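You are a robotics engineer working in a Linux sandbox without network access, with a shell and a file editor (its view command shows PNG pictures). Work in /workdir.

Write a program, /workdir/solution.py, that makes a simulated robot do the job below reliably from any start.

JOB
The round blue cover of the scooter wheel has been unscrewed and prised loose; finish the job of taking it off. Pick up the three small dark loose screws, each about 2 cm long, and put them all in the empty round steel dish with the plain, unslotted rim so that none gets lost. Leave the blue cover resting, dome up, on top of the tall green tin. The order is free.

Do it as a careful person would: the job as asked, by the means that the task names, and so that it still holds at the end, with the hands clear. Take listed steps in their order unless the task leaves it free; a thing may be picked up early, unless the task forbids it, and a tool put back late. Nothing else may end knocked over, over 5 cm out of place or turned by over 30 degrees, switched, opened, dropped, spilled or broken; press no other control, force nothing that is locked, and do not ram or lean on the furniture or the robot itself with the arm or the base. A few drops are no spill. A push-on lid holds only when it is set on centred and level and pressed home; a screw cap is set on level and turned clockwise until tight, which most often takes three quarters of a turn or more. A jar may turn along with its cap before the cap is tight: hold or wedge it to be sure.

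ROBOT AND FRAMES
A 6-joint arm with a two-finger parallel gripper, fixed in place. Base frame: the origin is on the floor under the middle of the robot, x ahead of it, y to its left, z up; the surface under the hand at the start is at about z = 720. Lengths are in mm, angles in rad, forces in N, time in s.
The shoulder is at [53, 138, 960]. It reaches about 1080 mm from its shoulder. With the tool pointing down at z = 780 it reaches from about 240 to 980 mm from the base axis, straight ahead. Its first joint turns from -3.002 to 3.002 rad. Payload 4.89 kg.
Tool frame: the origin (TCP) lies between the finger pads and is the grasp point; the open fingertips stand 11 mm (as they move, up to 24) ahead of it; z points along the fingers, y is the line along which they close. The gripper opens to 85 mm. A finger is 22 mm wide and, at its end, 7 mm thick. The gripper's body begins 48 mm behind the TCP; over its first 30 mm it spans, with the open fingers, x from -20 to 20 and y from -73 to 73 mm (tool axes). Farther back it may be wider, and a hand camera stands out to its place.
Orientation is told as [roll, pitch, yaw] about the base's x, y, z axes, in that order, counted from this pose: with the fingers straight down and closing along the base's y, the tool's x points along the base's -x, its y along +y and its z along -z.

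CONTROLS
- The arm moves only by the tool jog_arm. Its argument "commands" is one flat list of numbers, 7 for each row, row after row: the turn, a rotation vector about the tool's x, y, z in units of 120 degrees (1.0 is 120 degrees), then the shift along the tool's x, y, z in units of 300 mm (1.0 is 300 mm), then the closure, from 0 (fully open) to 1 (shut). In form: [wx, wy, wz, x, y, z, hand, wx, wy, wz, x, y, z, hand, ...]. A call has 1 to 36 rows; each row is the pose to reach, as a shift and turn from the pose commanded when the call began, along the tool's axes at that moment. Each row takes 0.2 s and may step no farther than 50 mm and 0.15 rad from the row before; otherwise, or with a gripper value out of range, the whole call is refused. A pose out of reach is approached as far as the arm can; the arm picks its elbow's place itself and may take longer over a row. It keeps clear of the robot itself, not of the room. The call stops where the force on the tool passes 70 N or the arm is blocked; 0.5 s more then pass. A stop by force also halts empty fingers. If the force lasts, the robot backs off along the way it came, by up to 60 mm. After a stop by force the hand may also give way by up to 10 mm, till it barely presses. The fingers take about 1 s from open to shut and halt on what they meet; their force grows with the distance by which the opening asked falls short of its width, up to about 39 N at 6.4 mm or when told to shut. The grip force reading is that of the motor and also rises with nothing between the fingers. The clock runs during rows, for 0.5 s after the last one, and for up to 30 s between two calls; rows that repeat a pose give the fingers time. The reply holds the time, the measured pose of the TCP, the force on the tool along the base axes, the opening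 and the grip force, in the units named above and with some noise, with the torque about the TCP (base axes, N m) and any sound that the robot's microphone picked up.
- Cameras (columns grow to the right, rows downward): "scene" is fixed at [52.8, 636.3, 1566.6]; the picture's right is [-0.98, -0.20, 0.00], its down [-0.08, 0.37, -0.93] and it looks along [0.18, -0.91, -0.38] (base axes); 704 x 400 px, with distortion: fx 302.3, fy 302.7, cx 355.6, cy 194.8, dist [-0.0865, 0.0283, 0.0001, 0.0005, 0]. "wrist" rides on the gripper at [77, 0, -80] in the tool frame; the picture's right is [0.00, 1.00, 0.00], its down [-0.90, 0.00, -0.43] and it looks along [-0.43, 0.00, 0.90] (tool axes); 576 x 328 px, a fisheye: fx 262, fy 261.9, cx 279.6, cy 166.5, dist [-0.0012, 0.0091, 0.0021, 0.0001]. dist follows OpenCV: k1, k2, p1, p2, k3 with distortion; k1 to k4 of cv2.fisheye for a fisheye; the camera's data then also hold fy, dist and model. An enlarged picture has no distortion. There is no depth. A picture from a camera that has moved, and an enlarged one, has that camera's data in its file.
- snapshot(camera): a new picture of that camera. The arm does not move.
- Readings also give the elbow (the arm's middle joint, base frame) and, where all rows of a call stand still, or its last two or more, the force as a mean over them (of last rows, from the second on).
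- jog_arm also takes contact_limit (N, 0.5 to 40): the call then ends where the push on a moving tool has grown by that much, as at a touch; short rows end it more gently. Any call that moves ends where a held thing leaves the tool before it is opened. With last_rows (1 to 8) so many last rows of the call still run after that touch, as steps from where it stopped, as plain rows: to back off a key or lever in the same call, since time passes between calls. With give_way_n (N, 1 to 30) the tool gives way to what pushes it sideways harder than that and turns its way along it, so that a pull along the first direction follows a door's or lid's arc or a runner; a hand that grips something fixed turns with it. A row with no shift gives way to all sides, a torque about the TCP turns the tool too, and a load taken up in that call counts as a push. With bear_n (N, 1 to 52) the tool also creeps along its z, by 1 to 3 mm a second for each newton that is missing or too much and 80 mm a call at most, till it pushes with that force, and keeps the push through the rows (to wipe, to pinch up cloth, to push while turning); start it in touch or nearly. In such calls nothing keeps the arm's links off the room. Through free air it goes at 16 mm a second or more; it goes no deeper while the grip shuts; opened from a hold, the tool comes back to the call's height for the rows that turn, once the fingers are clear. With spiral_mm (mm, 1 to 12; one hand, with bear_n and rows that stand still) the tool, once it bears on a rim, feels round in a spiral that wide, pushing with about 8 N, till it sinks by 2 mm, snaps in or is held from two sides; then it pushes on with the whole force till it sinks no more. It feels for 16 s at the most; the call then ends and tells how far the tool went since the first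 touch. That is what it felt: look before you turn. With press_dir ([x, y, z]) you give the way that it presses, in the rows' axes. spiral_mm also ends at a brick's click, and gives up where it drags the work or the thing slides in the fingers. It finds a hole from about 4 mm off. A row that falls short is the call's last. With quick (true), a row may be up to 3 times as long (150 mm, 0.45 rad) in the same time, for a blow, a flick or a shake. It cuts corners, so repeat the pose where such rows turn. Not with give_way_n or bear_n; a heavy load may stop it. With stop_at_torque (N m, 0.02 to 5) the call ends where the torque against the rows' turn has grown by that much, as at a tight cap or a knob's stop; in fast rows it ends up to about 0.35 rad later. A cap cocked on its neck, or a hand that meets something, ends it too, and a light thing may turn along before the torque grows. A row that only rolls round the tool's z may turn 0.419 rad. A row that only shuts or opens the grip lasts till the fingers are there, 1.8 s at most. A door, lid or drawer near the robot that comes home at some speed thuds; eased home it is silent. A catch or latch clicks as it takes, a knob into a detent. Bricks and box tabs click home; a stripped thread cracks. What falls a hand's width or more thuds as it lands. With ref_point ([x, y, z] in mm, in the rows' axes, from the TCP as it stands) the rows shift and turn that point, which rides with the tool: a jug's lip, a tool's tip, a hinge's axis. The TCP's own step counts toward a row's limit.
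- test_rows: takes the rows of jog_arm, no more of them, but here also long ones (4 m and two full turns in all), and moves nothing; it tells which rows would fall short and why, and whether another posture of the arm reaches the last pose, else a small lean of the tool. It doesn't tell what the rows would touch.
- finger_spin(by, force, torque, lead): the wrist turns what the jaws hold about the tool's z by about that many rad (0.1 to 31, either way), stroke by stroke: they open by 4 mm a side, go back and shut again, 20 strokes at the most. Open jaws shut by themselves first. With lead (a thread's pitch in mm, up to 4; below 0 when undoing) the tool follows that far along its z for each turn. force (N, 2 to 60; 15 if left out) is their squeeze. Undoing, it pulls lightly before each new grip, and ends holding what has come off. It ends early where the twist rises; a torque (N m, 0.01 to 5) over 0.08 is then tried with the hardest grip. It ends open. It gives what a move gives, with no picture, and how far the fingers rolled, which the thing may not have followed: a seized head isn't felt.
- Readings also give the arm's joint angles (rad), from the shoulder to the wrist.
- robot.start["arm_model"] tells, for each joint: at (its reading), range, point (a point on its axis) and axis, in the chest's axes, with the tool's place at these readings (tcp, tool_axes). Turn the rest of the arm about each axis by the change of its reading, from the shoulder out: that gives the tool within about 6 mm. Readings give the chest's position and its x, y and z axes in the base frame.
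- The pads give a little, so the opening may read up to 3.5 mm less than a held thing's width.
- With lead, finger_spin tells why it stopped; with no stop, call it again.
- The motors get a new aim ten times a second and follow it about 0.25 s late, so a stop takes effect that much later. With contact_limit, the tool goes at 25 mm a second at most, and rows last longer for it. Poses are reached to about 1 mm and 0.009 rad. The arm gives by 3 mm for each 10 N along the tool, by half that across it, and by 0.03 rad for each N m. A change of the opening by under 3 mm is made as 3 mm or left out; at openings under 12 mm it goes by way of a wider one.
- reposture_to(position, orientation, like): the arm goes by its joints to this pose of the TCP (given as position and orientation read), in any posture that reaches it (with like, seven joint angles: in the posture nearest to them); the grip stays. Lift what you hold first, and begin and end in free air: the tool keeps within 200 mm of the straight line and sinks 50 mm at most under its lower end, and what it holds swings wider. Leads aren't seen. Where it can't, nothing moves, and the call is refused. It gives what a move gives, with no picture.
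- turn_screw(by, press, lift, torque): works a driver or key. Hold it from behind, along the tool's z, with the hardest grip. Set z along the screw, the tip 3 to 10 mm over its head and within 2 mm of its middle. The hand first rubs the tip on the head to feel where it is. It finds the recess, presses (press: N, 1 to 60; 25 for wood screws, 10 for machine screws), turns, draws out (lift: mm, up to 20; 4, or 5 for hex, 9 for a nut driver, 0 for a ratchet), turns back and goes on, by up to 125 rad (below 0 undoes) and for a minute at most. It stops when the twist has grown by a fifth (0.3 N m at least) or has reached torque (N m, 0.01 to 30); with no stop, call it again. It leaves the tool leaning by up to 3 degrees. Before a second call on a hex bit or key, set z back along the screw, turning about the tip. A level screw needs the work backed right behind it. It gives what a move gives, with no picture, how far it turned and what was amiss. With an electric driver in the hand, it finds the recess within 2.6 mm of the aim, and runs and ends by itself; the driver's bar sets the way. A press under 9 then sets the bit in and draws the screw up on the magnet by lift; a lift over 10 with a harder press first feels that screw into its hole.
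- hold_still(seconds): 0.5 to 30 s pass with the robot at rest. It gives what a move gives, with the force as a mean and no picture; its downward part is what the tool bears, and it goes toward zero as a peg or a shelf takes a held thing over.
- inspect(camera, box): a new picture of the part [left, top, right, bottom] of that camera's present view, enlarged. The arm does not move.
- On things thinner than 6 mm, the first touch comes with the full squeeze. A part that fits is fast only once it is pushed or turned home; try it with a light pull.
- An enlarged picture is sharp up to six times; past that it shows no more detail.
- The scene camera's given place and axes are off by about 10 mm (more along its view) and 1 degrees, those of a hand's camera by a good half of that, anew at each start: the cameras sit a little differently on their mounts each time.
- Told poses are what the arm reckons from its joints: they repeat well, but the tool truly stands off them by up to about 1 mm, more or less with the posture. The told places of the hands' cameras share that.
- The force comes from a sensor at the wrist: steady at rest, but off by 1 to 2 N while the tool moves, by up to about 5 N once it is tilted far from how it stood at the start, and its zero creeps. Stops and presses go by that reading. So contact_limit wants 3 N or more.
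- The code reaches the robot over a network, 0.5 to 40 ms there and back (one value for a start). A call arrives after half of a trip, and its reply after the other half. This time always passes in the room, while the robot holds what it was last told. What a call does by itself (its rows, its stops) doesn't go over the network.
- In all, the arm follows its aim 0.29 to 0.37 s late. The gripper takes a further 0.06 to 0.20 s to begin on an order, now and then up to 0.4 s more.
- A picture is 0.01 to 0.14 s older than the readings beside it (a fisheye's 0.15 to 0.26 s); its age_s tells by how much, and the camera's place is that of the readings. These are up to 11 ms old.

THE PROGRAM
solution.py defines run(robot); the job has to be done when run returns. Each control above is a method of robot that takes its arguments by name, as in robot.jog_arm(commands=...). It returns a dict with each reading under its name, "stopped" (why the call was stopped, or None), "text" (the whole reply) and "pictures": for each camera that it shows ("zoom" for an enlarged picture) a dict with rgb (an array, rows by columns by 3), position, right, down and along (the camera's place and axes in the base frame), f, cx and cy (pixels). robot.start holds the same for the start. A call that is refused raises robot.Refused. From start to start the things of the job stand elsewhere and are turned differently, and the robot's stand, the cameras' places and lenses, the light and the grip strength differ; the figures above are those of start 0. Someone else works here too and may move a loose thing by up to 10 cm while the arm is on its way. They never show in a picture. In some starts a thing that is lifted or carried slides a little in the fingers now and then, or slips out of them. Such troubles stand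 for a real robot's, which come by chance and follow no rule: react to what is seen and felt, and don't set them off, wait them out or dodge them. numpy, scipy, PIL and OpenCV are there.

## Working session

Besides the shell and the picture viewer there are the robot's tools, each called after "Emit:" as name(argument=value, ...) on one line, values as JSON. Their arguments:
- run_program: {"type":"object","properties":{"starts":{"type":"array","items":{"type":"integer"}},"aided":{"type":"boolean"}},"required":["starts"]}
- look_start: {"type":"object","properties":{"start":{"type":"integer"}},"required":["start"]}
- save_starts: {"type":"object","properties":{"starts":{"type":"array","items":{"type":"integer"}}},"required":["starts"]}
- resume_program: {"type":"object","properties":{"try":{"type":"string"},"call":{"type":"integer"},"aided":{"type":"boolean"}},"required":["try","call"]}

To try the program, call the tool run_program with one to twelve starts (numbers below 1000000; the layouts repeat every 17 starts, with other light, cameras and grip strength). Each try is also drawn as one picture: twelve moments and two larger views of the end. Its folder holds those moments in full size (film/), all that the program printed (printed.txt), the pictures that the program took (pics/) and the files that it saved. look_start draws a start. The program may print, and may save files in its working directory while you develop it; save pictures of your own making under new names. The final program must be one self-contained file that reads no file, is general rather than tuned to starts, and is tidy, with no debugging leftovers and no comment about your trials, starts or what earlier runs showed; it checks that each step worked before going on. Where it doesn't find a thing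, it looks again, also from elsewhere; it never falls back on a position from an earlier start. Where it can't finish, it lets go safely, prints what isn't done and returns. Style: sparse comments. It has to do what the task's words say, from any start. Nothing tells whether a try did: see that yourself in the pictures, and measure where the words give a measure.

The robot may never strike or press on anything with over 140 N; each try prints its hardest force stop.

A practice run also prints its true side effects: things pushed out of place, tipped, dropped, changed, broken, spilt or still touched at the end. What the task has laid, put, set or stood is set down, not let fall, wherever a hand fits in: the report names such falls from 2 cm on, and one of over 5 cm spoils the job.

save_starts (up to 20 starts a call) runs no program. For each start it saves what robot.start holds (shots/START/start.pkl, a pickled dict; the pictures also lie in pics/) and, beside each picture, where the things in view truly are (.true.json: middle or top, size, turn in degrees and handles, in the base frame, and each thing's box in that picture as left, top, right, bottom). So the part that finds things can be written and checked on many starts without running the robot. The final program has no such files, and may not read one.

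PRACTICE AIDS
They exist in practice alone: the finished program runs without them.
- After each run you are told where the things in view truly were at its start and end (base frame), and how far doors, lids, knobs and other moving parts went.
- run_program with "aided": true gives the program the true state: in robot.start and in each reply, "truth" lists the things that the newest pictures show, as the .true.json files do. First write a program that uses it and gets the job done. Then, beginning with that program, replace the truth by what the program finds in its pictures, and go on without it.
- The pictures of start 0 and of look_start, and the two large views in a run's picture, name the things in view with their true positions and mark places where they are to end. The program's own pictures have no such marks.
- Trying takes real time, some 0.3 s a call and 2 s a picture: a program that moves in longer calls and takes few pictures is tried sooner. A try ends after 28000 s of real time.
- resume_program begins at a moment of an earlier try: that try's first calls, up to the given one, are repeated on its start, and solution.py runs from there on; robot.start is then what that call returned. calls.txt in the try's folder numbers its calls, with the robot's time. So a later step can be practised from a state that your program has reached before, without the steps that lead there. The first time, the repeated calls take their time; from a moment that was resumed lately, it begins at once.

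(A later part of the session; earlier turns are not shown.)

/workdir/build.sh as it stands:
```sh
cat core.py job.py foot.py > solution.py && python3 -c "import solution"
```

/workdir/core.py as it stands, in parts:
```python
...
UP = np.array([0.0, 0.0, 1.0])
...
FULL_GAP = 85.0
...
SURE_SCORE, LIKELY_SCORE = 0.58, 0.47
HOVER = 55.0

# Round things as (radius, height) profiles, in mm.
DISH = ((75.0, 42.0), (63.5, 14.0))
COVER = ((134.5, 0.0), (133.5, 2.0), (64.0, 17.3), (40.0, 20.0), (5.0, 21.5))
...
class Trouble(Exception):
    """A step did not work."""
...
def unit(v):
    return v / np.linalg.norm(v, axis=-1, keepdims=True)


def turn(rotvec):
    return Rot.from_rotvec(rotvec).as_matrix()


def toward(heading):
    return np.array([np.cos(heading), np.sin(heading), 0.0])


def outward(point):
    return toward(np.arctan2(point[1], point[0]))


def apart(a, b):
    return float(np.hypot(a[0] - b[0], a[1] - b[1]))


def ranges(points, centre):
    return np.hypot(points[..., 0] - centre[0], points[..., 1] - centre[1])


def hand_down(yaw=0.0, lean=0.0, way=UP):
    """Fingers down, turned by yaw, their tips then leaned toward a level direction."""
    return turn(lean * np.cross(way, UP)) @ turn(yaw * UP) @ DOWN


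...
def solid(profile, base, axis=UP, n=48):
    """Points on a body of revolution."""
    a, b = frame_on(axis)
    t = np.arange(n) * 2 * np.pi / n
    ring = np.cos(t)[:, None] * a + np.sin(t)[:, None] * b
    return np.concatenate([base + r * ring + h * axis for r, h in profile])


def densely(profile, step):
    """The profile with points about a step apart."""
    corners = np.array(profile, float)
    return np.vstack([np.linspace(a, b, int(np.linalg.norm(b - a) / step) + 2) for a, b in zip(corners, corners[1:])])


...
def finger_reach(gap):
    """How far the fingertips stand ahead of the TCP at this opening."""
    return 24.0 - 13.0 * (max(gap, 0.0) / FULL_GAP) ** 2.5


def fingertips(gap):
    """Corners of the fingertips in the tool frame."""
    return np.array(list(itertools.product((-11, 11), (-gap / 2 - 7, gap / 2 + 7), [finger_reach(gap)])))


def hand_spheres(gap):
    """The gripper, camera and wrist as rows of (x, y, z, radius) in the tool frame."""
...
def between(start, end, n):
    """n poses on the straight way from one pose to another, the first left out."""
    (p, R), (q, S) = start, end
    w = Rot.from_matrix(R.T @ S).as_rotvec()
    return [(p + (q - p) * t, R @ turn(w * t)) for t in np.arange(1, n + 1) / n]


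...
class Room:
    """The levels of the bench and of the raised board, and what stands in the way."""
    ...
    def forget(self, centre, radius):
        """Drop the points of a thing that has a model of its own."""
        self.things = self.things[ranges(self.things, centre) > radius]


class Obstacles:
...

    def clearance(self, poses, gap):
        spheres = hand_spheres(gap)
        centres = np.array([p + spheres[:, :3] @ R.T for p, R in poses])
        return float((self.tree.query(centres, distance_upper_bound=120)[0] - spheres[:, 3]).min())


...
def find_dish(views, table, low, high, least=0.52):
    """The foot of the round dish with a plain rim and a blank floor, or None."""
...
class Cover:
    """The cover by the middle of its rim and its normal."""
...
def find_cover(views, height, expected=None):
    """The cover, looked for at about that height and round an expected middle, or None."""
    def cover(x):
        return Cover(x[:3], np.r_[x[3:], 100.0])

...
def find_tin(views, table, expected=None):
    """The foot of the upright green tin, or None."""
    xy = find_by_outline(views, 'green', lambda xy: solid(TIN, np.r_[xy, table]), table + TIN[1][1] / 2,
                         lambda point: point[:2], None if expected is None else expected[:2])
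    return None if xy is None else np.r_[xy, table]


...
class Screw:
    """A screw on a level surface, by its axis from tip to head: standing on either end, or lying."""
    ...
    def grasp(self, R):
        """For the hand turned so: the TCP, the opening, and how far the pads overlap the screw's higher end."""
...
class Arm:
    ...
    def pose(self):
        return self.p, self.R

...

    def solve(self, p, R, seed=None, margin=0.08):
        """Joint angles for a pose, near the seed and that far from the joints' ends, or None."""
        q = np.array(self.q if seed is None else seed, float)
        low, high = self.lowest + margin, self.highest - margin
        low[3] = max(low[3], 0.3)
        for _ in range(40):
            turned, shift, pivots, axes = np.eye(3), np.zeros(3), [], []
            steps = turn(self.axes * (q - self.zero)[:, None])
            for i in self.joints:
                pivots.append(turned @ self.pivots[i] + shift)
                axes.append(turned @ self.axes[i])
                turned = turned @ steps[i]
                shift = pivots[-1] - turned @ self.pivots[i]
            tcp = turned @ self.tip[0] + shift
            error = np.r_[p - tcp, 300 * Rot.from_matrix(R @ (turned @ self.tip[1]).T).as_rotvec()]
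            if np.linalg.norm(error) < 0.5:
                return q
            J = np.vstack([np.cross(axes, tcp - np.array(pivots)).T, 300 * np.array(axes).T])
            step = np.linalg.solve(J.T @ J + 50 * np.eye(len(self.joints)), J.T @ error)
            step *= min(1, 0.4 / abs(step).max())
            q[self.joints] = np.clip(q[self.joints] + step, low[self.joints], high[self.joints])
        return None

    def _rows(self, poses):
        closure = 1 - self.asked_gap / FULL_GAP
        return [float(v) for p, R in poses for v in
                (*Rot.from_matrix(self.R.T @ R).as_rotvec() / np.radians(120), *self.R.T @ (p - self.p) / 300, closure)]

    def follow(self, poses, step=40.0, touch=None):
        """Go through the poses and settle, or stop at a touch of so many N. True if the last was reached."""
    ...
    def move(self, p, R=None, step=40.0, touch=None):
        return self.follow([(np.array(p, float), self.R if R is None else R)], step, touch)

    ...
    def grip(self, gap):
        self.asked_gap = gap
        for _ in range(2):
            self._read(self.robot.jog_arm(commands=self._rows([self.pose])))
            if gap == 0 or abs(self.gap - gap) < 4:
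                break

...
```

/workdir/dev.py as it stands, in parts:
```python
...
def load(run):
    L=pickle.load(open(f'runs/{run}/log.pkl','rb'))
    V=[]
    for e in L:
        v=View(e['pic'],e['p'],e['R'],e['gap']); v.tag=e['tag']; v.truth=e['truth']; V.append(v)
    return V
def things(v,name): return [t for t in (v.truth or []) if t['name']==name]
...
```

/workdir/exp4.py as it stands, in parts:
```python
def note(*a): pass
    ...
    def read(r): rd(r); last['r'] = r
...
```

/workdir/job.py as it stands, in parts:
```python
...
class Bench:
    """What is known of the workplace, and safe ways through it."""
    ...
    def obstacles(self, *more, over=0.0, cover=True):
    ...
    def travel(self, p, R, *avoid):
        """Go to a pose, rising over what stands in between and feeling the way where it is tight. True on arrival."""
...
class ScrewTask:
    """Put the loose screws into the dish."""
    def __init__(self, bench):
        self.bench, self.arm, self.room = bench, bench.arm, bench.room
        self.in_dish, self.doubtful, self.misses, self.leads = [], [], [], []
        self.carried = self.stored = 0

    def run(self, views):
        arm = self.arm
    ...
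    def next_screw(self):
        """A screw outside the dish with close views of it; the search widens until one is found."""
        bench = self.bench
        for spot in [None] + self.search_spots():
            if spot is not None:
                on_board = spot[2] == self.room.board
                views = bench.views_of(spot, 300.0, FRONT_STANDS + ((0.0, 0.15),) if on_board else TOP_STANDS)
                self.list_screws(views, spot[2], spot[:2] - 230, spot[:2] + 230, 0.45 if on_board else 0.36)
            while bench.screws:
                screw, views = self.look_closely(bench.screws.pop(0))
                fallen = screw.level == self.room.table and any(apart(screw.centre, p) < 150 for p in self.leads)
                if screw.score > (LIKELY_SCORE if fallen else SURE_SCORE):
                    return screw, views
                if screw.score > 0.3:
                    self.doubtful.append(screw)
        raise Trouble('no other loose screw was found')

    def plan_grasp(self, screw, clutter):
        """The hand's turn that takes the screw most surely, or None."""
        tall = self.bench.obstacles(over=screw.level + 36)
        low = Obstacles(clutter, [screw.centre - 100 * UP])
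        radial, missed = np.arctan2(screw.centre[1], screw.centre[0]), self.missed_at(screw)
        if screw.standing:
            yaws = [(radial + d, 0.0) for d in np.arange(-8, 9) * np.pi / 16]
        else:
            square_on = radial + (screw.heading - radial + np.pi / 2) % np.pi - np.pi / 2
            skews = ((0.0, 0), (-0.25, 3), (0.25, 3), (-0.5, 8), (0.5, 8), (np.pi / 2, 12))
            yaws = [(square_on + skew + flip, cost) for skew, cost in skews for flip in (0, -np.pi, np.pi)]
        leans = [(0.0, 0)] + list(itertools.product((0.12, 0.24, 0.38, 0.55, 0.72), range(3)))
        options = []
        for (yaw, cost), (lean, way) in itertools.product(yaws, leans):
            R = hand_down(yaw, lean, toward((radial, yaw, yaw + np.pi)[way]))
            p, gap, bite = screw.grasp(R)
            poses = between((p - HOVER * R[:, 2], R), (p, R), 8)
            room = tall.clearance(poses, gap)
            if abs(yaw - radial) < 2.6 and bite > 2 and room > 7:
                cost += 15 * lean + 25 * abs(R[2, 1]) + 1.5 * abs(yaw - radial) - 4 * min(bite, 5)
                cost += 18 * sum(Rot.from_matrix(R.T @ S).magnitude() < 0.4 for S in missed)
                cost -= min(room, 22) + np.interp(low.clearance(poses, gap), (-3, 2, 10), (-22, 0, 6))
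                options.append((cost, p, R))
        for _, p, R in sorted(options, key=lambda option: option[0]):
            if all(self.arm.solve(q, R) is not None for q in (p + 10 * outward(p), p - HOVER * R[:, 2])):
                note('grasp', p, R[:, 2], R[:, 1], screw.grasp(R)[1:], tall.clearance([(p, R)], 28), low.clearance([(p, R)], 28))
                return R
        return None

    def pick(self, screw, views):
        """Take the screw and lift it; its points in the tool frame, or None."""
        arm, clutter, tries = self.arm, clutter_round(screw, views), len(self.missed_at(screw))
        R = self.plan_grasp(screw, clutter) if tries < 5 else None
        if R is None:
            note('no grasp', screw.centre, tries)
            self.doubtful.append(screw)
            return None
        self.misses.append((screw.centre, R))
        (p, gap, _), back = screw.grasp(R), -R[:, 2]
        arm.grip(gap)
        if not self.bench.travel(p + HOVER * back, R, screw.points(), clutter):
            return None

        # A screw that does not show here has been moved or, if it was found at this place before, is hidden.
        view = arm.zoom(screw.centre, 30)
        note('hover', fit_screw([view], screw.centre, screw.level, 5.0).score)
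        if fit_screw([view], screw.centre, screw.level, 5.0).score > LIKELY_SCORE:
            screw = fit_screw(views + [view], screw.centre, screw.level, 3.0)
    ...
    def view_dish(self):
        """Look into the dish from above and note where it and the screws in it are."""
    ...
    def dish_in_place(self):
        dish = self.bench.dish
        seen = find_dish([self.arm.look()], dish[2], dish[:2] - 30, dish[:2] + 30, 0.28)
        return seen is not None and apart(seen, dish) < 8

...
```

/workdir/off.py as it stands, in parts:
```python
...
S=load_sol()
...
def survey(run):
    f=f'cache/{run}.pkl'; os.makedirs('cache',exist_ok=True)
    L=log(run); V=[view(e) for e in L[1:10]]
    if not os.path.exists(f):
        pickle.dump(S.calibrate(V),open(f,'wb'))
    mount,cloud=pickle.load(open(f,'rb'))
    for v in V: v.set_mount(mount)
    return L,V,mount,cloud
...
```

View /workdir/v/a.png

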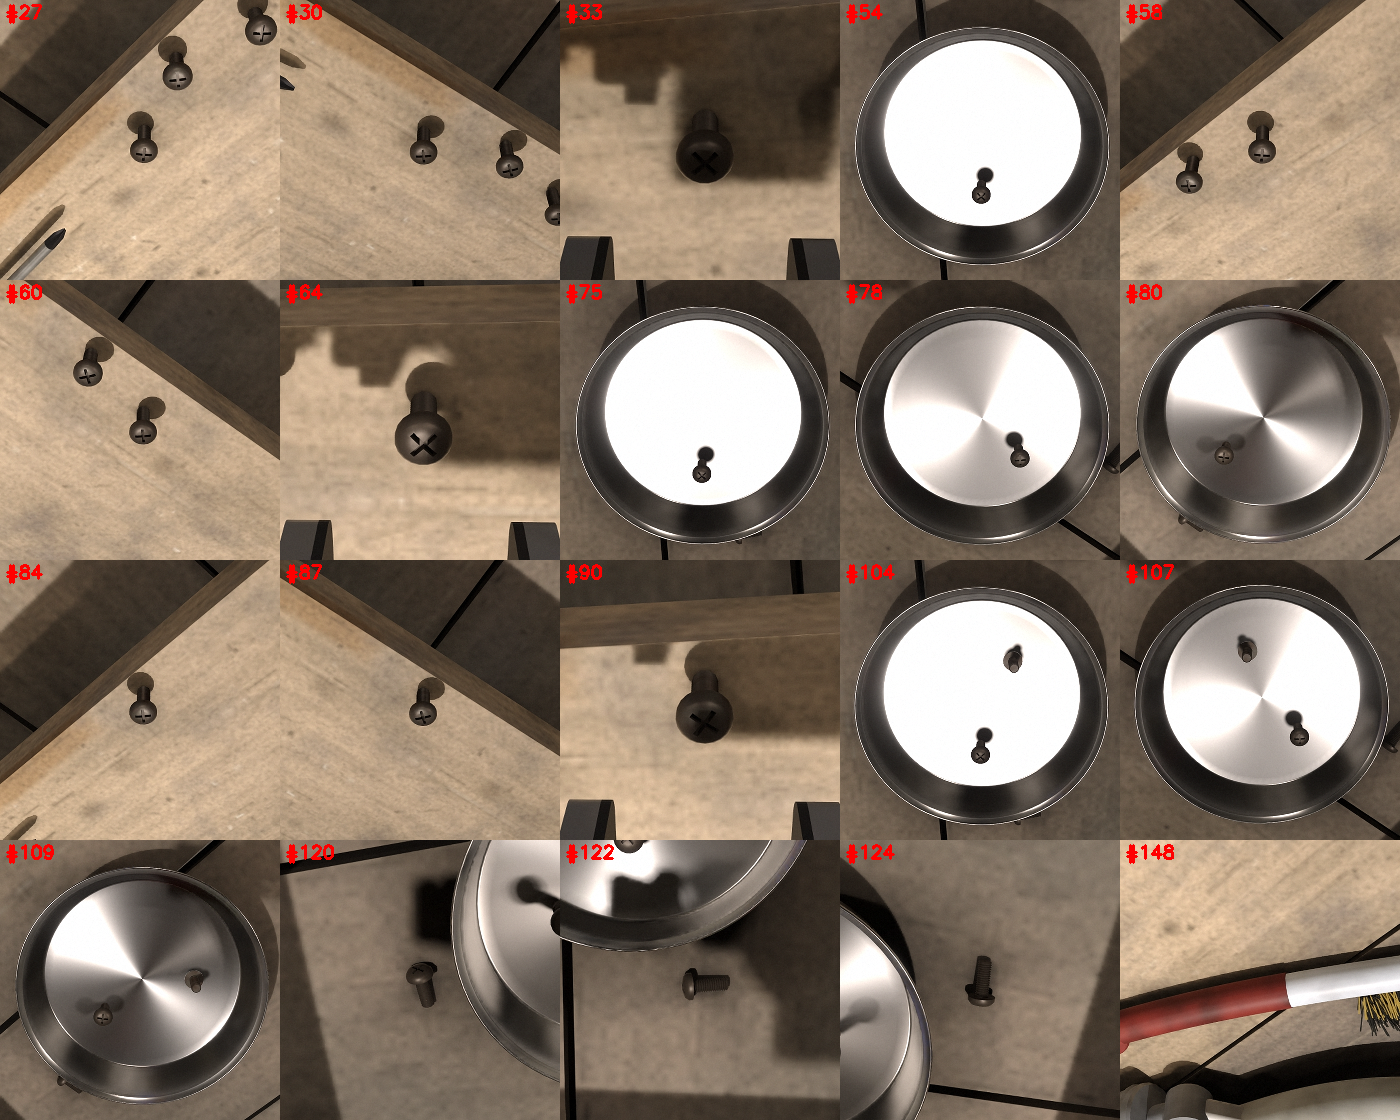

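View /workdir/v/b.png

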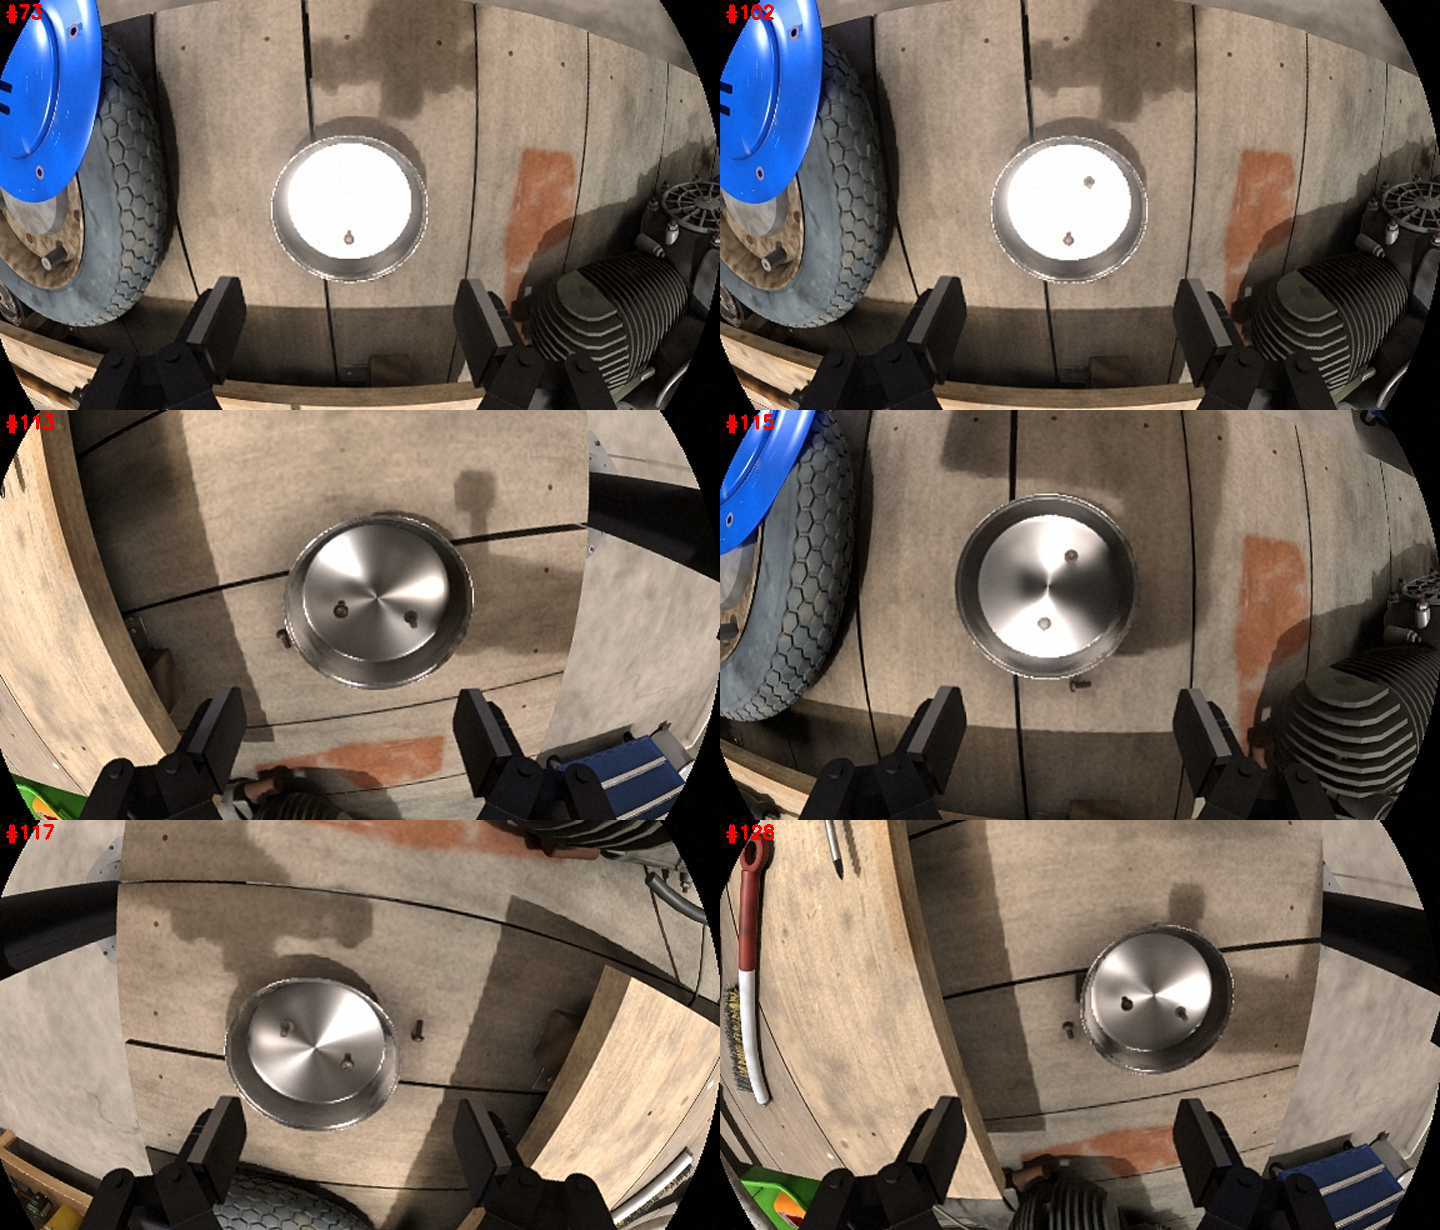

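```bash
cd /workdir && sh build.sh && cat foot_drop.py | head -60
```

```text
_deliver = ScrewTask.deliver
_left = [2]
def _dropper(self, held):
    if _left[0] > 0 and self.arm.p[2] > 840:
        _left[0] -= 1
        rng = np.random.default_rng(int(abs(self.arm.p[1] * 1000 + self.arm.mount[0] * 1e4)))
        p, R = self.plan_release(held, [])
        above = p - 110 * R[:, 2]
        t = rng.uniform(0.25, 0.7)
        q = self.arm.p + (above - self.arm.p) * t; q[2] = max(self.arm.p[2], above[2])
        rows = between(self.arm.pose, (q, self.arm.R), int(np.linalg.norm(q - self.arm.p) / 30) + 1)
        more = [(q + unit((above - q) * [1, 1, 0]) * 25 * k, self.arm.R) for k in (1, 2)]
        cmd = self.arm._rows(rows)
        self.arm.asked_gap = 40.0
        cmd[-1] = 1 - 40 / 85
        cmd += self.arm._rows(more)
        self.arm._read(self.arm.robot.jog_arm(commands=cmd))
        note('DROPPED', q)
        return False
    return _deliver(self, held)
ScrewTask.deliver = _dropper
CoverTask.run = lambda self: None
```

Emit:
run_program(starts=[5012])

```text
start 5012: the program ran to its end; ended at 197 s after 116 calls; force stops 0; side effects: none; picture: runs/033_start5012/film.png
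truly, at the start (base frame, mm): cover screw middle [891.0, -41.0, 860.0], turned -37.0 degrees; steel parts dish middle [709.0, 11.0, 741.0], turned -4.0 degrees; cover screw middle [899.0, -5.0, 860.0], turned 135.0 degrees; wheel cover middle [550.0, -340.0, 824.0], turned -90.0 degrees; grease tin middle [556.0, -733.0, 809.0], turned -88.0 degrees; scooter wheel middle [670.0, -400.0, 767.0], turned -90.0 degrees
truly, at the end (base frame, mm): cover screw middle [685.0, -7.0, 744.0], turned -34.0 degrees; steel parts dish middle [709.0, 11.0, 741.0], turned -4.0 degrees; cover screw middle [739.0, 10.0, 744.0], turned 136.0 degrees; cover screw middle [700.0, 39.0, 744.0], turned -135.0 degrees; wheel cover middle [556.0, -734.0, 901.0], turned -90.0 degrees; grease tin middle [556.0, -733.0, 809.0], turned -88.0 degrees; scooter wheel middle [670.0, -400.0, 767.0], turned -90.0 degrees
Done: the screws are in the dish and the cover rests on the tin.
```

Emit:
resume_program(try="032_start5012", call=89, aided=true)

```text
start 5012: the program ran to its end; ended at 163 s after 0 calls; force stops 0; side effects: none; picture: runs/034_start5012/film.png
truly, at the start (base frame, mm): cover screw middle [891.0, -41.0, 860.0], turned -37.0 degrees; steel parts dish middle [709.0, 11.0, 741.0], turned -4.0 degrees; cover screw middle [899.0, -5.0, 860.0], turned 135.0 degrees; wheel cover middle [550.0, -340.0, 824.0], turned -90.0 degrees; grease tin middle [556.0, -733.0, 809.0], turned -88.0 degrees; scooter wheel middle [670.0, -400.0, 767.0], turned -90.0 degrees
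truly, at the end (base frame, mm): cover screw middle [682.0, 30.0, 744.0], turned 35.0 degrees; steel parts dish middle [709.0, 11.0, 741.0], turned -4.0 degrees; cover screw middle [798.0, 45.0, 725.0], turned 177.0 degrees; cover screw middle [740.0, 11.0, 744.0], turned -136.0 degrees; wheel cover middle [550.0, -340.0, 824.0], turned -90.0 degrees; grease tin middle [556.0, -733.0, 809.0], turned -88.0 degrees; screwdriver middle [924.0, -235.0, 865.0], turned 6.0 degrees; wire brush middle [1069.0, -91.0, 858.0], turned -118.0 degrees; scooter wheel middle [670.0, -400.0, 767.0], turned -90.0 degrees
Traceback (most recent call last):
  File "solution.py", line 1416, in run
    _run(_Spy(robot))
    ~~~~^^^^^^^^^^^^^
  File "solution.py", line 1367, in run
    bench = Bench(Arm(robot))
                  ~~~^^^^^^^
  File "solution.py", line 703, in __init__
    self.view = View(robot.start['pictures']['wrist'], self.p, self.R, self.gap, self.mount)
                     ~~~~~~~~~~~~~~~~~~~~~~~^^^^^^^^^
KeyError: 'wrist'
```

```bash
cd /workdir && cat off.py; head -12 runs/033_start5012/notes.txt; cat runs/032_start5012/pics/120_zoom.json; ls shots | head -30 | tr '\n' ' '
```

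```text
import pickle, numpy as np, cv2, sys, os
from PIL import Image
import importlib.util
def load_sol():
    src=open('core.py').read()+open('job.py').read()
    import types
    m=types.ModuleType('sol'); m.note=lambda *a: None
    exec(compile(src,'sol','exec'),m.__dict__); return m
S=load_sol()
def log(run): return pickle.load(open(f'runs/{run}/log.pkl','rb'))
def view(e,mount=None): return S.View(e['pic'],e['p'],e['R'],e['gap'],e['mount'] if mount is None else mount)
def survey(run):
    f=f'cache/{run}.pkl'; os.makedirs('cache',exist_ok=True)
    L=log(run); V=[view(e) for e in L[1:10]]
    if not os.path.exists(f):
        pickle.dump(S.calibrate(V),open(f,'wb'))
    mount,cloud=pickle.load(open(f,'rb'))
    for v in V: v.set_mount(mount)
    return L,V,mount,cloud
def ortho(V,z,low,high,step=1.0):
    g=S.plane_grid(low,high,step,z); t=0;w=0
    for v in V:
        uv=v.project(g); s=S.sample(v.clear,uv)*np.clip(S.unit(v.pos-g)[...,2],0,1)**8
        t=t+S.sample(v.rgb,uv)*s[...,None]; w=w+s
    return np.uint8(t/(w[...,None]+1e-9))
  26.4 #9 room [6.9 0.6 -6.0 0.0 0.0 -0.0] 720.39 850.88 [672.4 -399.6 720.4] 485.58 1417
  26.4 #9 dish [710.0 10.0] 0.94
  26.4 #9 blue [550.6 -341.3 813.7 -2.8 1.4] (794, 7, 9)
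  26.4 #9 green [556.1 -735.6] (292, 4, 9)
  26.4 #9 screws 850.88 (([900.0 -6.4], 0.79), ([907.6 -77.3], 0.77), ([892.0 -42.2], 0.70), ([1041.8 -112.7], 0.55), ([1033.4 -231.4], 0.51))
  50.2 #11 confirm [900.0 -6.4 860.9] 0.79 [899.1 -5.8 860.9] S 0.86
  50.2 #11 grasp [899.1 -5.8 879.8] [0.000 0.000 -1.000] [0.006 1.000 0.000] (28.00, 11.00) inf 9.80
  54.7 #12 hover 0.90
  59.6 #12 closed [899.3 -5.8 860.9] 0.00 0.87 [0.346 -0.900 0.020] 11.50
  61.4 #12 release [740.3 9.2 764.0] [0.000 0.000 -1.000] 20.38
  61.4 #12 tight [740.3 9.2 914.5] 8.24
  72.2 #13 dish [712.0 10.0] 0.91
{"position": [783.1, -85.9, 1007.8], "right": [-0.9931, 0.117, 0.0045], "down": [0.1075, 0.8962, 0.4305], "along": [0.0463, 0.4279, -0.9026], "f": 1501.7, "cx": 297.3, "cy": 297.0, "age_s": 0.245}0 1 10 11 12 13 14 15 16 2 3 4 5 6 7 8 9 
```

```bash
cd /workdir && cat > t25.py <<'EOF'
from off import *
import itertools
class FakeRobot: pass
def bench_of(run, start):
    L,V,mount,cloud=survey(run)
    r=FakeRobot(); r.start=pickle.load(open(f'shots/{start%17}/start.pkl','rb'))
    arm=S.Arm(r); b=S.Bench(arm); room=b.room=S.Room(V,cloud)
    b.dish=S.find_dish(V,room.table,S.WORK_LOW,S.WORK_HIGH); b.cover=S.find_cover(V,room.table+S.WHEEL_HEIGHT); b.tin=S.find_tin(V,room.table)
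    for c,rad in ((b.dish,90),(b.tin,100),(b.cover.centre,150)): room.forget(c,rad)
    return b
if __name__=='__main__':
    b=bench_of('033_start5012',5012); room=b.room; print(room.edge,b.dish)
    t=S.ScrewTask(b)
    screw=S.Screw((798,45),room.table,S.unit(S.toward(-np.pi/2+0.05)+0.192*S.UP))
    print(t.plan_grasp(screw,np.zeros((0,3))))
    tall=b.obstacles(over=screw.level+36)
    dish=S.Obstacles(S.solid(S.densely(S.DISH,6.0),b.dish,n=120)); things=S.Obstacles(room.things[room.things[:,2]>screw.level+36])
    res=[]
    for yaw in np.arange(-3.1,3.1,0.1):
        for lean in (0,0.06,0.12,0.18,0.24,0.38,0.55):
            for way in np.arange(12)*np.pi/6 if lean else [0]:
                R=S.hand_down(yaw,lean,S.toward(way)); p,gap,bite=screw.grasp(R)
                poses=S.between((p-55*R[:,2],R),(p,R),8)
                res.append((tall.clearance(poses,gap),dish.clearance(poses,gap),things.clearance(poses,gap),yaw,lean,way,gap,bite))
    res=np.array(res); res=res[res[:,7]>2]; res=res[np.argsort(-res[:,0])]
    np.set_printoptions(precision=2,suppress=True); print(res[:15]); print(res[res[:,4]==0][:8])
    near=room.things[(S.ranges(room.things,screw.centre)<110)&(abs(room.things[:,2]-room.board+10)>15)]; print(near)
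EOF
python3 t25.py
```

```text
875.304 [710.          10.         720.38584263]
None
[[12.65 12.65 14.64  0.3   0.24  1.57 36.17  2.16]
 [12.14 12.14 17.25  0.3   0.18  1.57 36.36  3.26]
 [10.96 10.96 40.48  0.4   0.12  5.76 36.55  3.09]
 [10.79 10.79 34.19  0.4   0.06  0.   36.4   4.5 ]
 [10.27 10.27 32.97  0.4   0.06  0.52 36.41  4.88]
 [ 9.84  9.84 41.12  0.4   0.12  0.   36.44  3.9 ]
 [ 9.77  9.77 32.36  0.3   0.06  0.52 36.64  4.85]
 [ 9.76  9.76 15.4   0.4   0.24  1.57 36.12  2.19]
 [ 9.73  9.73 18.02  0.4   0.18  1.57 36.23  3.27]
 [ 9.63  9.63 34.94  0.3   0.06  0.   36.63  4.59]
 [ 9.23  9.23 42.69  0.3   0.12  5.76 36.57  3.18]
 [ 9.23  9.23 30.31  0.3   0.12  1.05 36.58  4.28]
 [ 8.78  8.78 10.55  0.3   0.18  2.09 36.35  2.97]
 [ 8.72  8.72 31.3   0.3   0.18  1.05 36.49  3.91]
 [ 8.66  8.66 28.65  0.4   0.06  4.19 36.41  4.  ]]
[[ 6.7   6.7  31.76  0.4   0.    0.   36.41  5.22]
 [ 5.82  5.82 31.71  0.3   0.    0.   36.64  5.22]
 [ 4.06  4.06 31.25  0.2   0.    0.   36.65  5.22]
 [ 3.5   3.5  29.2   0.5   0.    0.   36.04  5.22]
 [ 2.48  2.48 30.7   0.1   0.    0.   36.57  5.22]
 [ 0.85  0.85 30.08  0.    0.    0.   36.58  5.22]
 [ 0.42  0.42 26.71  0.6   0.    0.   35.83  5.22]
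 [-0.81 -0.81 29.4  -0.1   0.    0.   36.65  5.22]]
[[897.3   -0.11 862.8 ]
 [896.03  -4.89 870.48]
 [896.03  -4.89 870.48]
 [876.59  93.21 857.73]
 [874.18  23.45 861.53]
 [886.51  -3.87 885.6 ]
 [894.25  -4.44 872.27]
 [883.89  12.27 860.54]
 [878.93   8.43 856.74]
 [896.03  -4.3  877.14]
 [816.5  112.   752.89]
 [816.5  116.5  752.89]
 [816.5  121.   746.39]
 [821.   -36.5  752.89]
 [821.     4.   739.89]
 [821.     8.5  746.39]
 [821.    13.   746.39]
 [821.    17.5  746.39]
 [821.    31.   746.39]
 [821.    35.5  746.39]
 [821.    40.   746.39]
 [821.    44.5  746.39]
 [821.    49.   746.39]
 [821.    53.5  746.39]
 [821.    58.   746.39]
 [821.   107.5  752.89]
 [821.   112.   746.39]
 [821.   116.5  746.39]
 [821.   121.   746.39]
 [821.   125.5  739.89]
 [821.   130.   739.89]
 [825.5  -50.   746.39]
 [825.5  -45.5  752.89]
 [825.5  -41.   752.89]
 [825.5  -36.5  752.89]
 [825.5    4.   739.89]
 [825.5    8.5  739.89]
 [825.5   13.   746.39]
 [825.5   17.5  746.39]
 [825.5   22.   746.39]
 [825.5   26.5  746.39]
 [825.5   31.   739.89]
 [825.5   35.5  739.89]
 [825.5   40.   739.89]
 [825.5   44.5  746.39]
 [825.5   49.   746.39]
 [825.5   53.5  746.39]
 [825.5   58.   746.39]
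 [825.5   62.5  746.39]
 [825.5   67.   739.89]
 [825.5   71.5  739.89]
 [825.5   76.   739.89]
 [825.5   89.5  746.39]
 [825.5   94.   746.39]
 [825.5   98.5  746.39]
 [825.5  103.   746.39]
 [825.5  107.5  746.39]
 [825.5  112.   746.39]
 [825.5  116.5  746.39]
 [825.5  121.   739.89]
 [825.5  125.5  739.89]
 [825.5  130.   739.89]
 [830.   -54.5  739.89]
 [830.   -50.   739.89]
 [830.   -45.5  739.89]
 [830.   -41.   739.89]
 [830.   -36.5  739.89]
 [830.     8.5  739.89]
 [830.    13.   739.89]
 [830.    17.5  739.89]
 [830.    22.   739.89]
 [830.    26.5  739.89]
 [830.    31.   739.89]
 [830.    35.5  739.89]
 [830.    40.   739.89]
 [830.    44.5  739.89]
 [830.    49.   739.89]
 [830.    53.5  739.89]
 [830.    58.   739.89]
 [830.    62.5  739.89]
 [830.    67.   739.89]
 [830.    89.5  739.89]
 [830.    94.   739.89]
 [830.    98.5  739.89]
 [830.   103.   739.89]
 [830.   107.5  739.89]
 [830.   112.   739.89]
 [830.   116.5  739.89]
 [830.   121.   739.89]
 [834.5  -54.5  739.89]
 [834.5  -50.   739.89]
 [834.5  -45.5  739.89]
 [861.5    4.   876.39]
 [866.    -0.5  869.89]
 [866.     4.   869.89]
 [866.     8.5  869.89]
 [866.    13.   869.89]
 [866.    17.5  869.89]
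 [870.5   -0.5  863.39]
 [870.5    4.   863.39]
 [870.5    8.5  863.39]
 [870.5   13.   863.39]
 [870.5   17.5  863.39]
 [875.    -0.5  856.89]
 [875.     4.   856.89]
 [875.     8.5  856.89]
 [879.5   -0.5  856.89]
 [879.5    4.   856.89]
 [879.5    8.5  856.89]
 [879.5   13.   856.89]
 [884.   -23.   856.89]]
```

```bash
cd /workdir && cat > t26.py <<'EOF'
import glob,re,numpy as np
rows=[]; nat=0; runs=0; slipruns=0
for f in sorted(glob.glob('runs/*/notes.txt')):
    L=open(f).read().split('\n'); dish=None; seen=[]; ev=0
    stress=any('DROPPED' in l for l in L)
    wheel=None
    for l in L:
        w=l.split()
        if len(w)<3: continue
        arr=[np.array(a.split(),float) for a in re.findall(r'\[([-\d\. ]*?)\]',l)]
        if w[2]=='room' and len(arr)>1: wheel=arr[1]
        if w[2]=='dish' and float(w[-1])>0.52: dish=arr[0]
        if 'left the tool' in l and arr and arr[1][1]>-250: ev+=1
        if w[2]=='confirm' and dish is not None and len(arr)>1 and arr[1][2]<800:
            try: sc=float(w[-1])
            except: continue
            if sc>0.47 and all(np.hypot(*(arr[1][:2]-s))>15 for s in seen):
                seen.append(arr[1][:2]); d=arr[1][:2]-dish
                rows.append((f.split('/')[1],stress,np.hypot(*d),np.degrees(np.arctan2(d[1],d[0])),wheel[0]+203-arr[1][0],sc))
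    if not stress and any('pinched' in l for l in L) and any('closed' in l for l in L): runs+=1; slipruns+=ev>0; nat+=ev
print('runs',runs,'with slips',slipruns,'slips',nat)
for r in sorted(rows,key=lambda r:r[2]): print(r[0],'S' if r[1] else 'n',*[f'{v:.0f}' for v in r[2:5]],r[5],end=' | ')
EOF
python3 t26.py; grep -h "left the tool" runs/02[15]*/notes.txt runs/01[567]*/notes.txt | cut -c1-100 | head -30
```

```text
runs 85 with slips 22 slips 26
024_start84 S 87 41 114 0.62 | 022_start68 S 91 2 85 0.74 | 023_start78 S 97 -15 159 0.72 | 014_start18 n 100 33 160 0.56 | 023_start84 S 100 1 77 0.64 | 024_start86 S 103 -18 158 0.58 | 023_start68 S 105 4 71 0.69 | 022_start69 S 108 0 148 0.7 | 024_start84 S 113 23 75 0.67 | 022_start68 S 115 4 61 0.74 | 022_start81 S 124 -4 -6 0.73 | 015_start14 n 134 -45 70 0.73 | 023_start85 S 140 33 60 0.65 | 022_start81 S 140 12 -22 0.7 | 024_start83 S 142 -9 130 0.67 | 024_start78 S 142 17 118 0.74 | 022_start70 S 144 24 114 0.62 | 024_start91 S 144 -1 145 0.77 | 023_start86 S 151 19 112 0.72 | 023_start84 S 156 8 22 0.57 | 022_start74 S 157 9 134 0.72 | 025_start100 n 168 24 115 0.64 | 023_start68 S 168 37 41 0.77 | 023_start85 S 169 8 10 0.75 | 008_start7 n 169 7 -0 0.64 | 022_start68 S 172 32 30 0.7 | 023_start69 S 173 21 95 0.75 | 023_start87 S 176 23 83 0.65 | 023_start87 S 177 -4 69 0.7 | 024_start68 S 177 36 32 0.6 | 022_start83 S 180 36 123 0.69 | 024_start86 S 183 15 80 0.63 | 022_start83 S 183 -2 86 0.77 | 024_start83 S 186 -6 82 0.69 | 008_start15 n 194 -3 62 0.71 | 022_start70 S 210 20 47 0.69 | 023_start86 S 210 14 52 0.7 | 023_start78 S 214 19 50 0.71 | 022_start69 S 227 24 49 0.75 | 022_start69 S 229 18 39 0.71 | 023_start83 S 229 -1 40 0.74 | 023_start68 S 229 18 -42 0.63 | 023_start83 S 237 24 53 0.72 | 022_start74 S 246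 18 55 0.77 | 022_start78 S 258 12 1 0.81 | 023_start87 S 262 -17 -2 0.63 | 023_start87 S 265 -25 7 0.63 | 023_start78 S 287 20 -17 0.52 | 023_start69 S 298 15 -31 0.6 |   66.8 #12 short [813.8 2.8 808.0] [813.8 2.8 807.9] stopped in row 5: the held thing left the tool;
 133.0 #23 short [760.4 19.7 916.0] [760.9 19.1 915.2] stopped in row 11: the held thing left the to
 176.6 #30 short [527.2 17.6 949.4] [526.6 18.1 948.0] stopped in row 18: the held thing left the to
 135.7 #24 short [712.1 30.3 872.9] [712.0 30.7 872.7] stopped in row 4: the held thing left the too
 131.2 #24 short [685.3 -7.8 913.3] [710.8 -12.4 913.8] stopped in row 7: the held thing left the to
 151.1 #24 short [531.9 100.5 872.7] [713.6 181.3 896.5] stopped in row 4: the held thing left the t
 148.8 #24 short [669.2 -85.8 873.1] [668.8 -85.4 873.2] stopped in row 9: the held thing left the t
  75.9 #12 short [735.5 10.1 912.1] [759.6 8.1 912.4] stopped in row 6: the held thing left the tool
 107.2 #17 short [736.0 9.9 873.2] [735.9 9.5 873.2] stopped in row 5: the held thing left the tool;
  81.6 #13 short [768.0 63.9 781.8] [768.0 64.8 781.8] stopped in row 4: the held thing left the too
 160.3 #24 short [685.6 -79.7 873.3] [685.3 -79.5 873.2] stopped in row 4: the held thing left the t
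  66.5 #12 short [677.5 -2.1 873.2] [677.9 -1.6 873.3] stopped in row 4: the held thing left the too
```

```bash
cd /workdir && nproc && cat > t27.py <<'EOF'
import os; os.environ['OMP_NUM_THREADS']='1'; os.environ['OPENBLAS_NUM_THREADS']='1'
from t25 import *
import time, multiprocessing as mp
def job(start):
    cv2.setNumThreads(1)
    f=f'cache/bench{start}.pkl'
    if not os.path.exists(f):
        b=bench_of(f'025_start{start}',start); pickle.dump((b.room.__dict__,b.dish,b.cover.centre,b.tin),open(f,'wb'))
    d,dish,cc,tin=pickle.load(open(f,'rb'))
    r=FakeRobot(); r.start=pickle.load(open(f'shots/{start%17}/start.pkl','rb'))
    b=S.Bench(S.Arm(r)); b.room=S.Room.__new__(S.Room); b.room.__dict__.update(d); b.dish=dish; b.cover=S.Cover(cc); b.tin=tin
    t=S.ScrewTask(b); rng=np.random.default_rng(start); out=[]
    for k in range(40):
        while True:
            rr=rng.uniform(72,125) if k<25 else rng.uniform(125,330); a=rng.normal(0.15,0.35); xy=dish+rr*S.toward(a)
            e=b.room.edge-xy[0]
            if e>-45 and (k<25 or e<50): break
        screw=S.Screw(xy,b.room.table,S.unit(S.toward(rng.uniform(0,6.283))+0.192*S.UP))
        t0=time.process_time(); R=t.plan_grasp(screw,np.zeros((0,3)))
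        out.append((start,rr,e,R is not None,time.process_time()-t0))
    return out
if __name__=='__main__':
    with mp.Pool(min(12,os.cpu_count())) as p: res=np.array(sum(p.map(job,range(100,112)),[]),float)
    rb=[72,80,88,96,105,125,400]; eb=[-45,-20,0,25,50,80,400]
    print('r\\edge',eb)
    for r0,r1 in zip(rb,rb[1:]):
        row=[]
        for e0,e1 in zip(eb,eb[1:]):
            m=(res[:,1]>=r0)&(res[:,1]<r1)&(res[:,2]>=e0)&(res[:,2]<e1); row.append(f'{int(res[m,3].sum())}/{m.sum()}'.rjust(7))
        print(f'{r0}-{r1}'.ljust(8),*row)
    print('cpu',res[:,4].mean(),res[:,4].max())
EOF
time python3 t27.py
```

```text
2
r\edge [-45, -20, 0, 25, 50, 80, 400]
72-80        0/0     0/6    0/18     0/1     0/0    0/28
80-88        0/1     0/9     0/8     0/0     0/0    5/24
88-96        0/0    0/12     0/5     0/1     0/1   18/30
96-105       0/4    0/13     0/0     0/1     2/3   25/26
105-125     0/30    0/14     0/1     0/0   21/21   43/43
125-400     5/82   18/36   28/30   32/32     0/0     0/0
cpu 0.51990161833125 1.176262512000008
real	3m32.204s
user	6m47.162s
sys	0m1.812s
```

```bash
cd /workdir && python3 - <<'EOF'
j = open('job.py').read()
a = j.index("        if screw.standing:\n            yaws =")
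b = j.index("        for _, p, R in sorted(options, key=lambda option: option[0]):\n            if all(self.arm.solve(q, R)")
j = j[:a] + '''        if screw.standing:
            yaws = [(radial + d, 0.0) for d in np.arange(-8, 9) * np.pi / 16]
        else:
            square_on = radial + (screw.heading - radial + np.pi / 2) % np.pi - np.pi / 2
            skew_costs = (0, 3, 8, 20, 22, 16, 12, 16, 22, 20, 8, 3)
            yaws = [(square_on + k * np.pi / 12, skew_costs[k % 12]) for k in range(-15, 16)]
        leans = list(itertools.product((0.06, 0.12, 0.24, 0.38, 0.55, 0.72, 0.9), np.arange(12) * np.pi / 6))
        options = []
        for (yaw, cost), (lean, way) in itertools.product(yaws, [(0.0, 0.0)] + leans):
            R = hand_down(yaw, lean, toward(yaw + way))
            p, gap, bite = screw.grasp(R)
            if abs(yaw - radial) < 2.6 and bite > 2 and tall.clearance([(p, R)], gap) > 2:
                poses = between((p - HOVER * R[:, 2], R), (p, R), 8)
                room = tall.clearance(poses, gap)
                cost += 15 * lean + 25 * abs(R[2, 1]) + 1.5 * abs(yaw - radial) - 4 * min(bite, 5)
                cost += 18 * sum(Rot.from_matrix(R.T @ S).magnitude() < 0.4 for S in missed)
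                cost -= np.interp(room, (2, 8, 22), (-20, 8, 22))
                cost -= np.interp(low.clearance(poses, gap), (-3, 2, 10), (-22, 0, 6))
                options += [(cost, p, R)] if room > 2 else []
''' + j[b:]
open('job.py', 'w').write(j)
EOF
sed -i 's/for k in range(40)/for k in range(0,40,2)/' t27.py; time python3 t27.py
```

```text
r\edge [-45, -20, 0, 25, 50, 80, 400]
72-80        0/0     1/4    4/10     1/1     0/0    9/11
80-88        0/0     0/4     0/2     0/0     0/0   10/12
88-96        0/0     0/7     0/4     1/1     0/0   13/14
96-105       0/1     0/8     0/0     0/0     2/2   13/13
105-125     2/14     1/8     1/1     0/0   14/14   25/25
125-400    22/34   17/17     9/9   24/24     0/0     0/0
cpu 1.0481589513375 2.3549198969999985
real	2m9.063s
user	4m12.102s
sys	0m0.187s
```

```bash
cd /workdir && python3 - <<'EOF'
import pickle, numpy as np
np.set_printoptions(precision=1, suppress=True)
s=pickle.load(open('shots/0/start.pkl','rb')); m=s['arm_model']
for k,v in m.items(): print(k, np.array(v).tolist())
print(s['position'], s['elbow'], s['chest position'])
EOF
```

```text
at [0.05166, -0.00593, 0.0, 1.73137, 1.72578, 1.57062, 0.05149]
range [[-2.96706, 2.96706], [-1.65806, 1.95477], [0.0, 0.0], [0.03491, 2.86234], [-1.15192, 4.76475], [-2.96706, 2.96706], [-3.05433, 3.05433]]
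point [[60.0, 0.0, 0.0], [52.9, 137.8, 0.0], [52.9, 137.8, 0.0], [57.2, 6.9, 425.0], [444.0, 26.9, 364.6], [437.4, 153.7, 364.6], [537.3, 158.9, 264.7]]
axis [[0.0, 0.0, 1.0], [-0.0516, 0.9987, 0.0], [0.0, 0.0, 0.0], [-0.0516, 0.9987, 0.0], [0.0516, -0.9987, 0.0], [-0.9987, -0.0516, -0.0004], [0.0004, 0.0001, -1.0]]
slides [False, False, False, False, False, False, False]
tcp [537.4, 158.9, 122.6]
tool_axes [[-1.0, -0.0002, -0.0004], [-0.0002, 1.0, 0.0001], [0.0004, 0.0001, -1.0]]
[537.3, 158.8, 1082.6] [57.0, 6.9, 1385.0] [-0.1, 0.1, 959.8]
```

```bash
cd /workdir && python3 - <<'EOF'
def rep(s, a, b):
    assert s.count(a) == 1, (a, s.count(a))
    return s.replace(a, b)
c = open('core.py').read()
a = c.index("    def solve(self, p, R, seed=None")
b = c.index("    def _rows(self, poses):")
c = c[:a] + '''    def _chain(self, q):
        """The joints' places and axes at these angles, and the tool's pose."""
        turned, shift, pivots, axes = np.eye(3), np.zeros(3), [], []
        steps = turn(self.axes * (q - self.zero)[:, None])
        for i in self.joints:
            pivots.append(turned @ self.pivots[i] + shift)
            axes.append(turned @ self.axes[i])
            turned = turned @ steps[i]
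            shift = pivots[-1] - turned @ self.pivots[i]
        return np.array(pivots), np.array(axes), turned @ self.tip[0] + shift, turned @ self.tip[1]

    def links(self, q):
        """Points along the middle of the forearm and the wrist."""
        elbow, wrist, knuckle = self._chain(q)[0][2:5]
        return np.vstack([np.linspace(elbow, wrist, 10), np.linspace(wrist, knuckle, 4)])

    def solve(self, p, R, seed=None, margin=0.08):
        """Joint angles for a pose, near the seed and that far from the joints' ends, or None."""
        q = np.array(self.q if seed is None else seed, float)
        low, high = self.lowest + margin, self.highest - margin
        low[3] = max(low[3], 0.3)
        for _ in range(40):
            pivots, axes, tcp, tool = self._chain(q)
            error = np.r_[p - tcp, 300 * Rot.from_matrix(R @ tool.T).as_rotvec()]
            if np.linalg.norm(error) < 0.5:
                return q
            J = np.vstack([np.cross(axes, tcp - pivots).T, 300 * axes.T])
            step = np.linalg.solve(J.T @ J + 50 * np.eye(len(self.joints)), J.T @ error)
            step *= min(1, 0.4 / abs(step).max())
            q[self.joints] = np.clip(q[self.joints] + step, low[self.joints], high[self.joints])
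        return None

''' + c[b:]
c = rep(c, '''    def clearance(self, poses, gap):
        spheres = hand_spheres(gap)
        centres = np.array([p + spheres[:, :3] @ R.T for p, R in poses])
        return float((self.tree.query(centres, distance_upper_bound=120)[0] - spheres[:, 3]).min())
''', '''    def distance(self, centres, radii=0.0):
        return float((self.tree.query(centres, distance_upper_bound=120)[0] - radii).min())

    def clearance(self, poses, gap):
        spheres = hand_spheres(gap)
        return self.distance(np.array([p + spheres[:, :3] @ R.T for p, R in poses]), spheres[:, 3])
''')
c = rep(c, "HOVER = 55.0\n", "HOVER = 55.0\nLINK_RADIUS = 62.0\nDISH_SHIFT = 40.0\n")
open('core.py', 'w').write(c)

j = open('job.py').read()
j = rep(j, '''            if all(self.arm.solve(q, R) is not None for q in (p + 10 * outward(p), p - HOVER * R[:, 2])):
''', '''            postures = (self.arm.solve(q, R) for q in (p + 10 * outward(p), p - HOVER * R[:, 2]))
            if all(q is not None and tall.distance(self.arm.links(q)) > LINK_RADIUS for q in postures):
''')
j = rep(j, '''        self.carried = self.stored = 0
''', '''        self.carried = self.stored = 0
        self.dish_shifted = False
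''')
j = rep(j, '''        raise Trouble('no other loose screw was found')
''', '''        # A fallen screw may be hidden under the dish's rim.
        if self.leads and self.shift_dish(bench.dish + (100, 0, 0)):
            return self.next_screw()
        raise Trouble('no other loose screw was found')

    def shift_dish(self, place):
        """Draw the dish a little way off a place, with the shut fingers inside its wall. Done once at most."""
        bench, arm, room = self.bench, self.arm, self.room
        if self.dish_shifted:
            return False
        self.dish_shifted = True
        self.view_dish()
        dish, others = bench.dish, Obstacles(room.things[room.things[:, 2] > room.table + 36], room.tyre)
        for way in sorted(map(toward, np.arange(16) * np.pi / 8), key=lambda way: way @ (place - dish)):
            goal, R = dish + DISH_SHIFT * way, hand_down(np.arctan2(dish[1], dish[0]))
            wall = dish + (DISH[1][1] + 8 + finger_reach(0)) * UP + (66 - (fingertips(0) @ R.T @ way).max()) * way
            inside, end = wall - 8 * way, wall + DISH_SHIFT * way
            free = others.distance(solid(DISH, goal)) > 8 and others.clearance([(inside, R), (end, R)], 0) > 12
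            if free and goal[0] > room.front + DISH[0][0] and way @ (place - dish) < 0:
                arm.grip(0.0)
                if bench.travel(inside + 110 * UP, R) and self.dish_in_place():
                    if arm.move(inside + 35 * UP, R, 25.0) and arm.move(inside, R, 6.0, touch=4.0):
                        arm.move(end, R, 6.0, touch=15.0)
                        note('shifted', arm.p - wall, arm.force)
                    arm.follow([(arm.p - 5 * way, R), (arm.p - 5 * way + 110 * UP, R)], 20.0)
                arm.grip(FULL_GAP)
                self.view_dish()
                self.doubtful, self.misses = [], []
                self.leads.append(np.array(place))
                return apart(bench.dish, dish) > 10
        return False
''')
j = rep(j, '''            note('no grasp', screw.centre, tries)
            self.doubtful.append(screw)
            return None
''', '''            note('no grasp', screw.centre, tries)
            self.doubtful.append(screw)
            if screw.level == self.room.table and apart(screw.centre, self.bench.dish) < 170:
                self.shift_dish(screw.centre)
            return None
''')
open('job.py', 'w').write(j)
EOF
time python3 t27.py
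```

```text
r\edge [-45, -20, 0, 25, 50, 80, 400]
72-80        0/0     1/4    4/10     1/1     0/0    9/11
80-88        0/0     0/4     0/2     0/0     0/0   10/12
88-96        0/0     0/7     0/4     1/1     0/0   13/14
96-105       0/1     0/8     0/0     0/0     2/2   13/13
105-125     2/14     0/8     1/1     0/0   14/14   25/25
125-400    16/34   16/17     9/9   24/24     0/0     0/0
cpu 0.8903675814666673 2.4955681009999893
real	1m48.403s
user	3m34.179s
sys	0m0.164s
```

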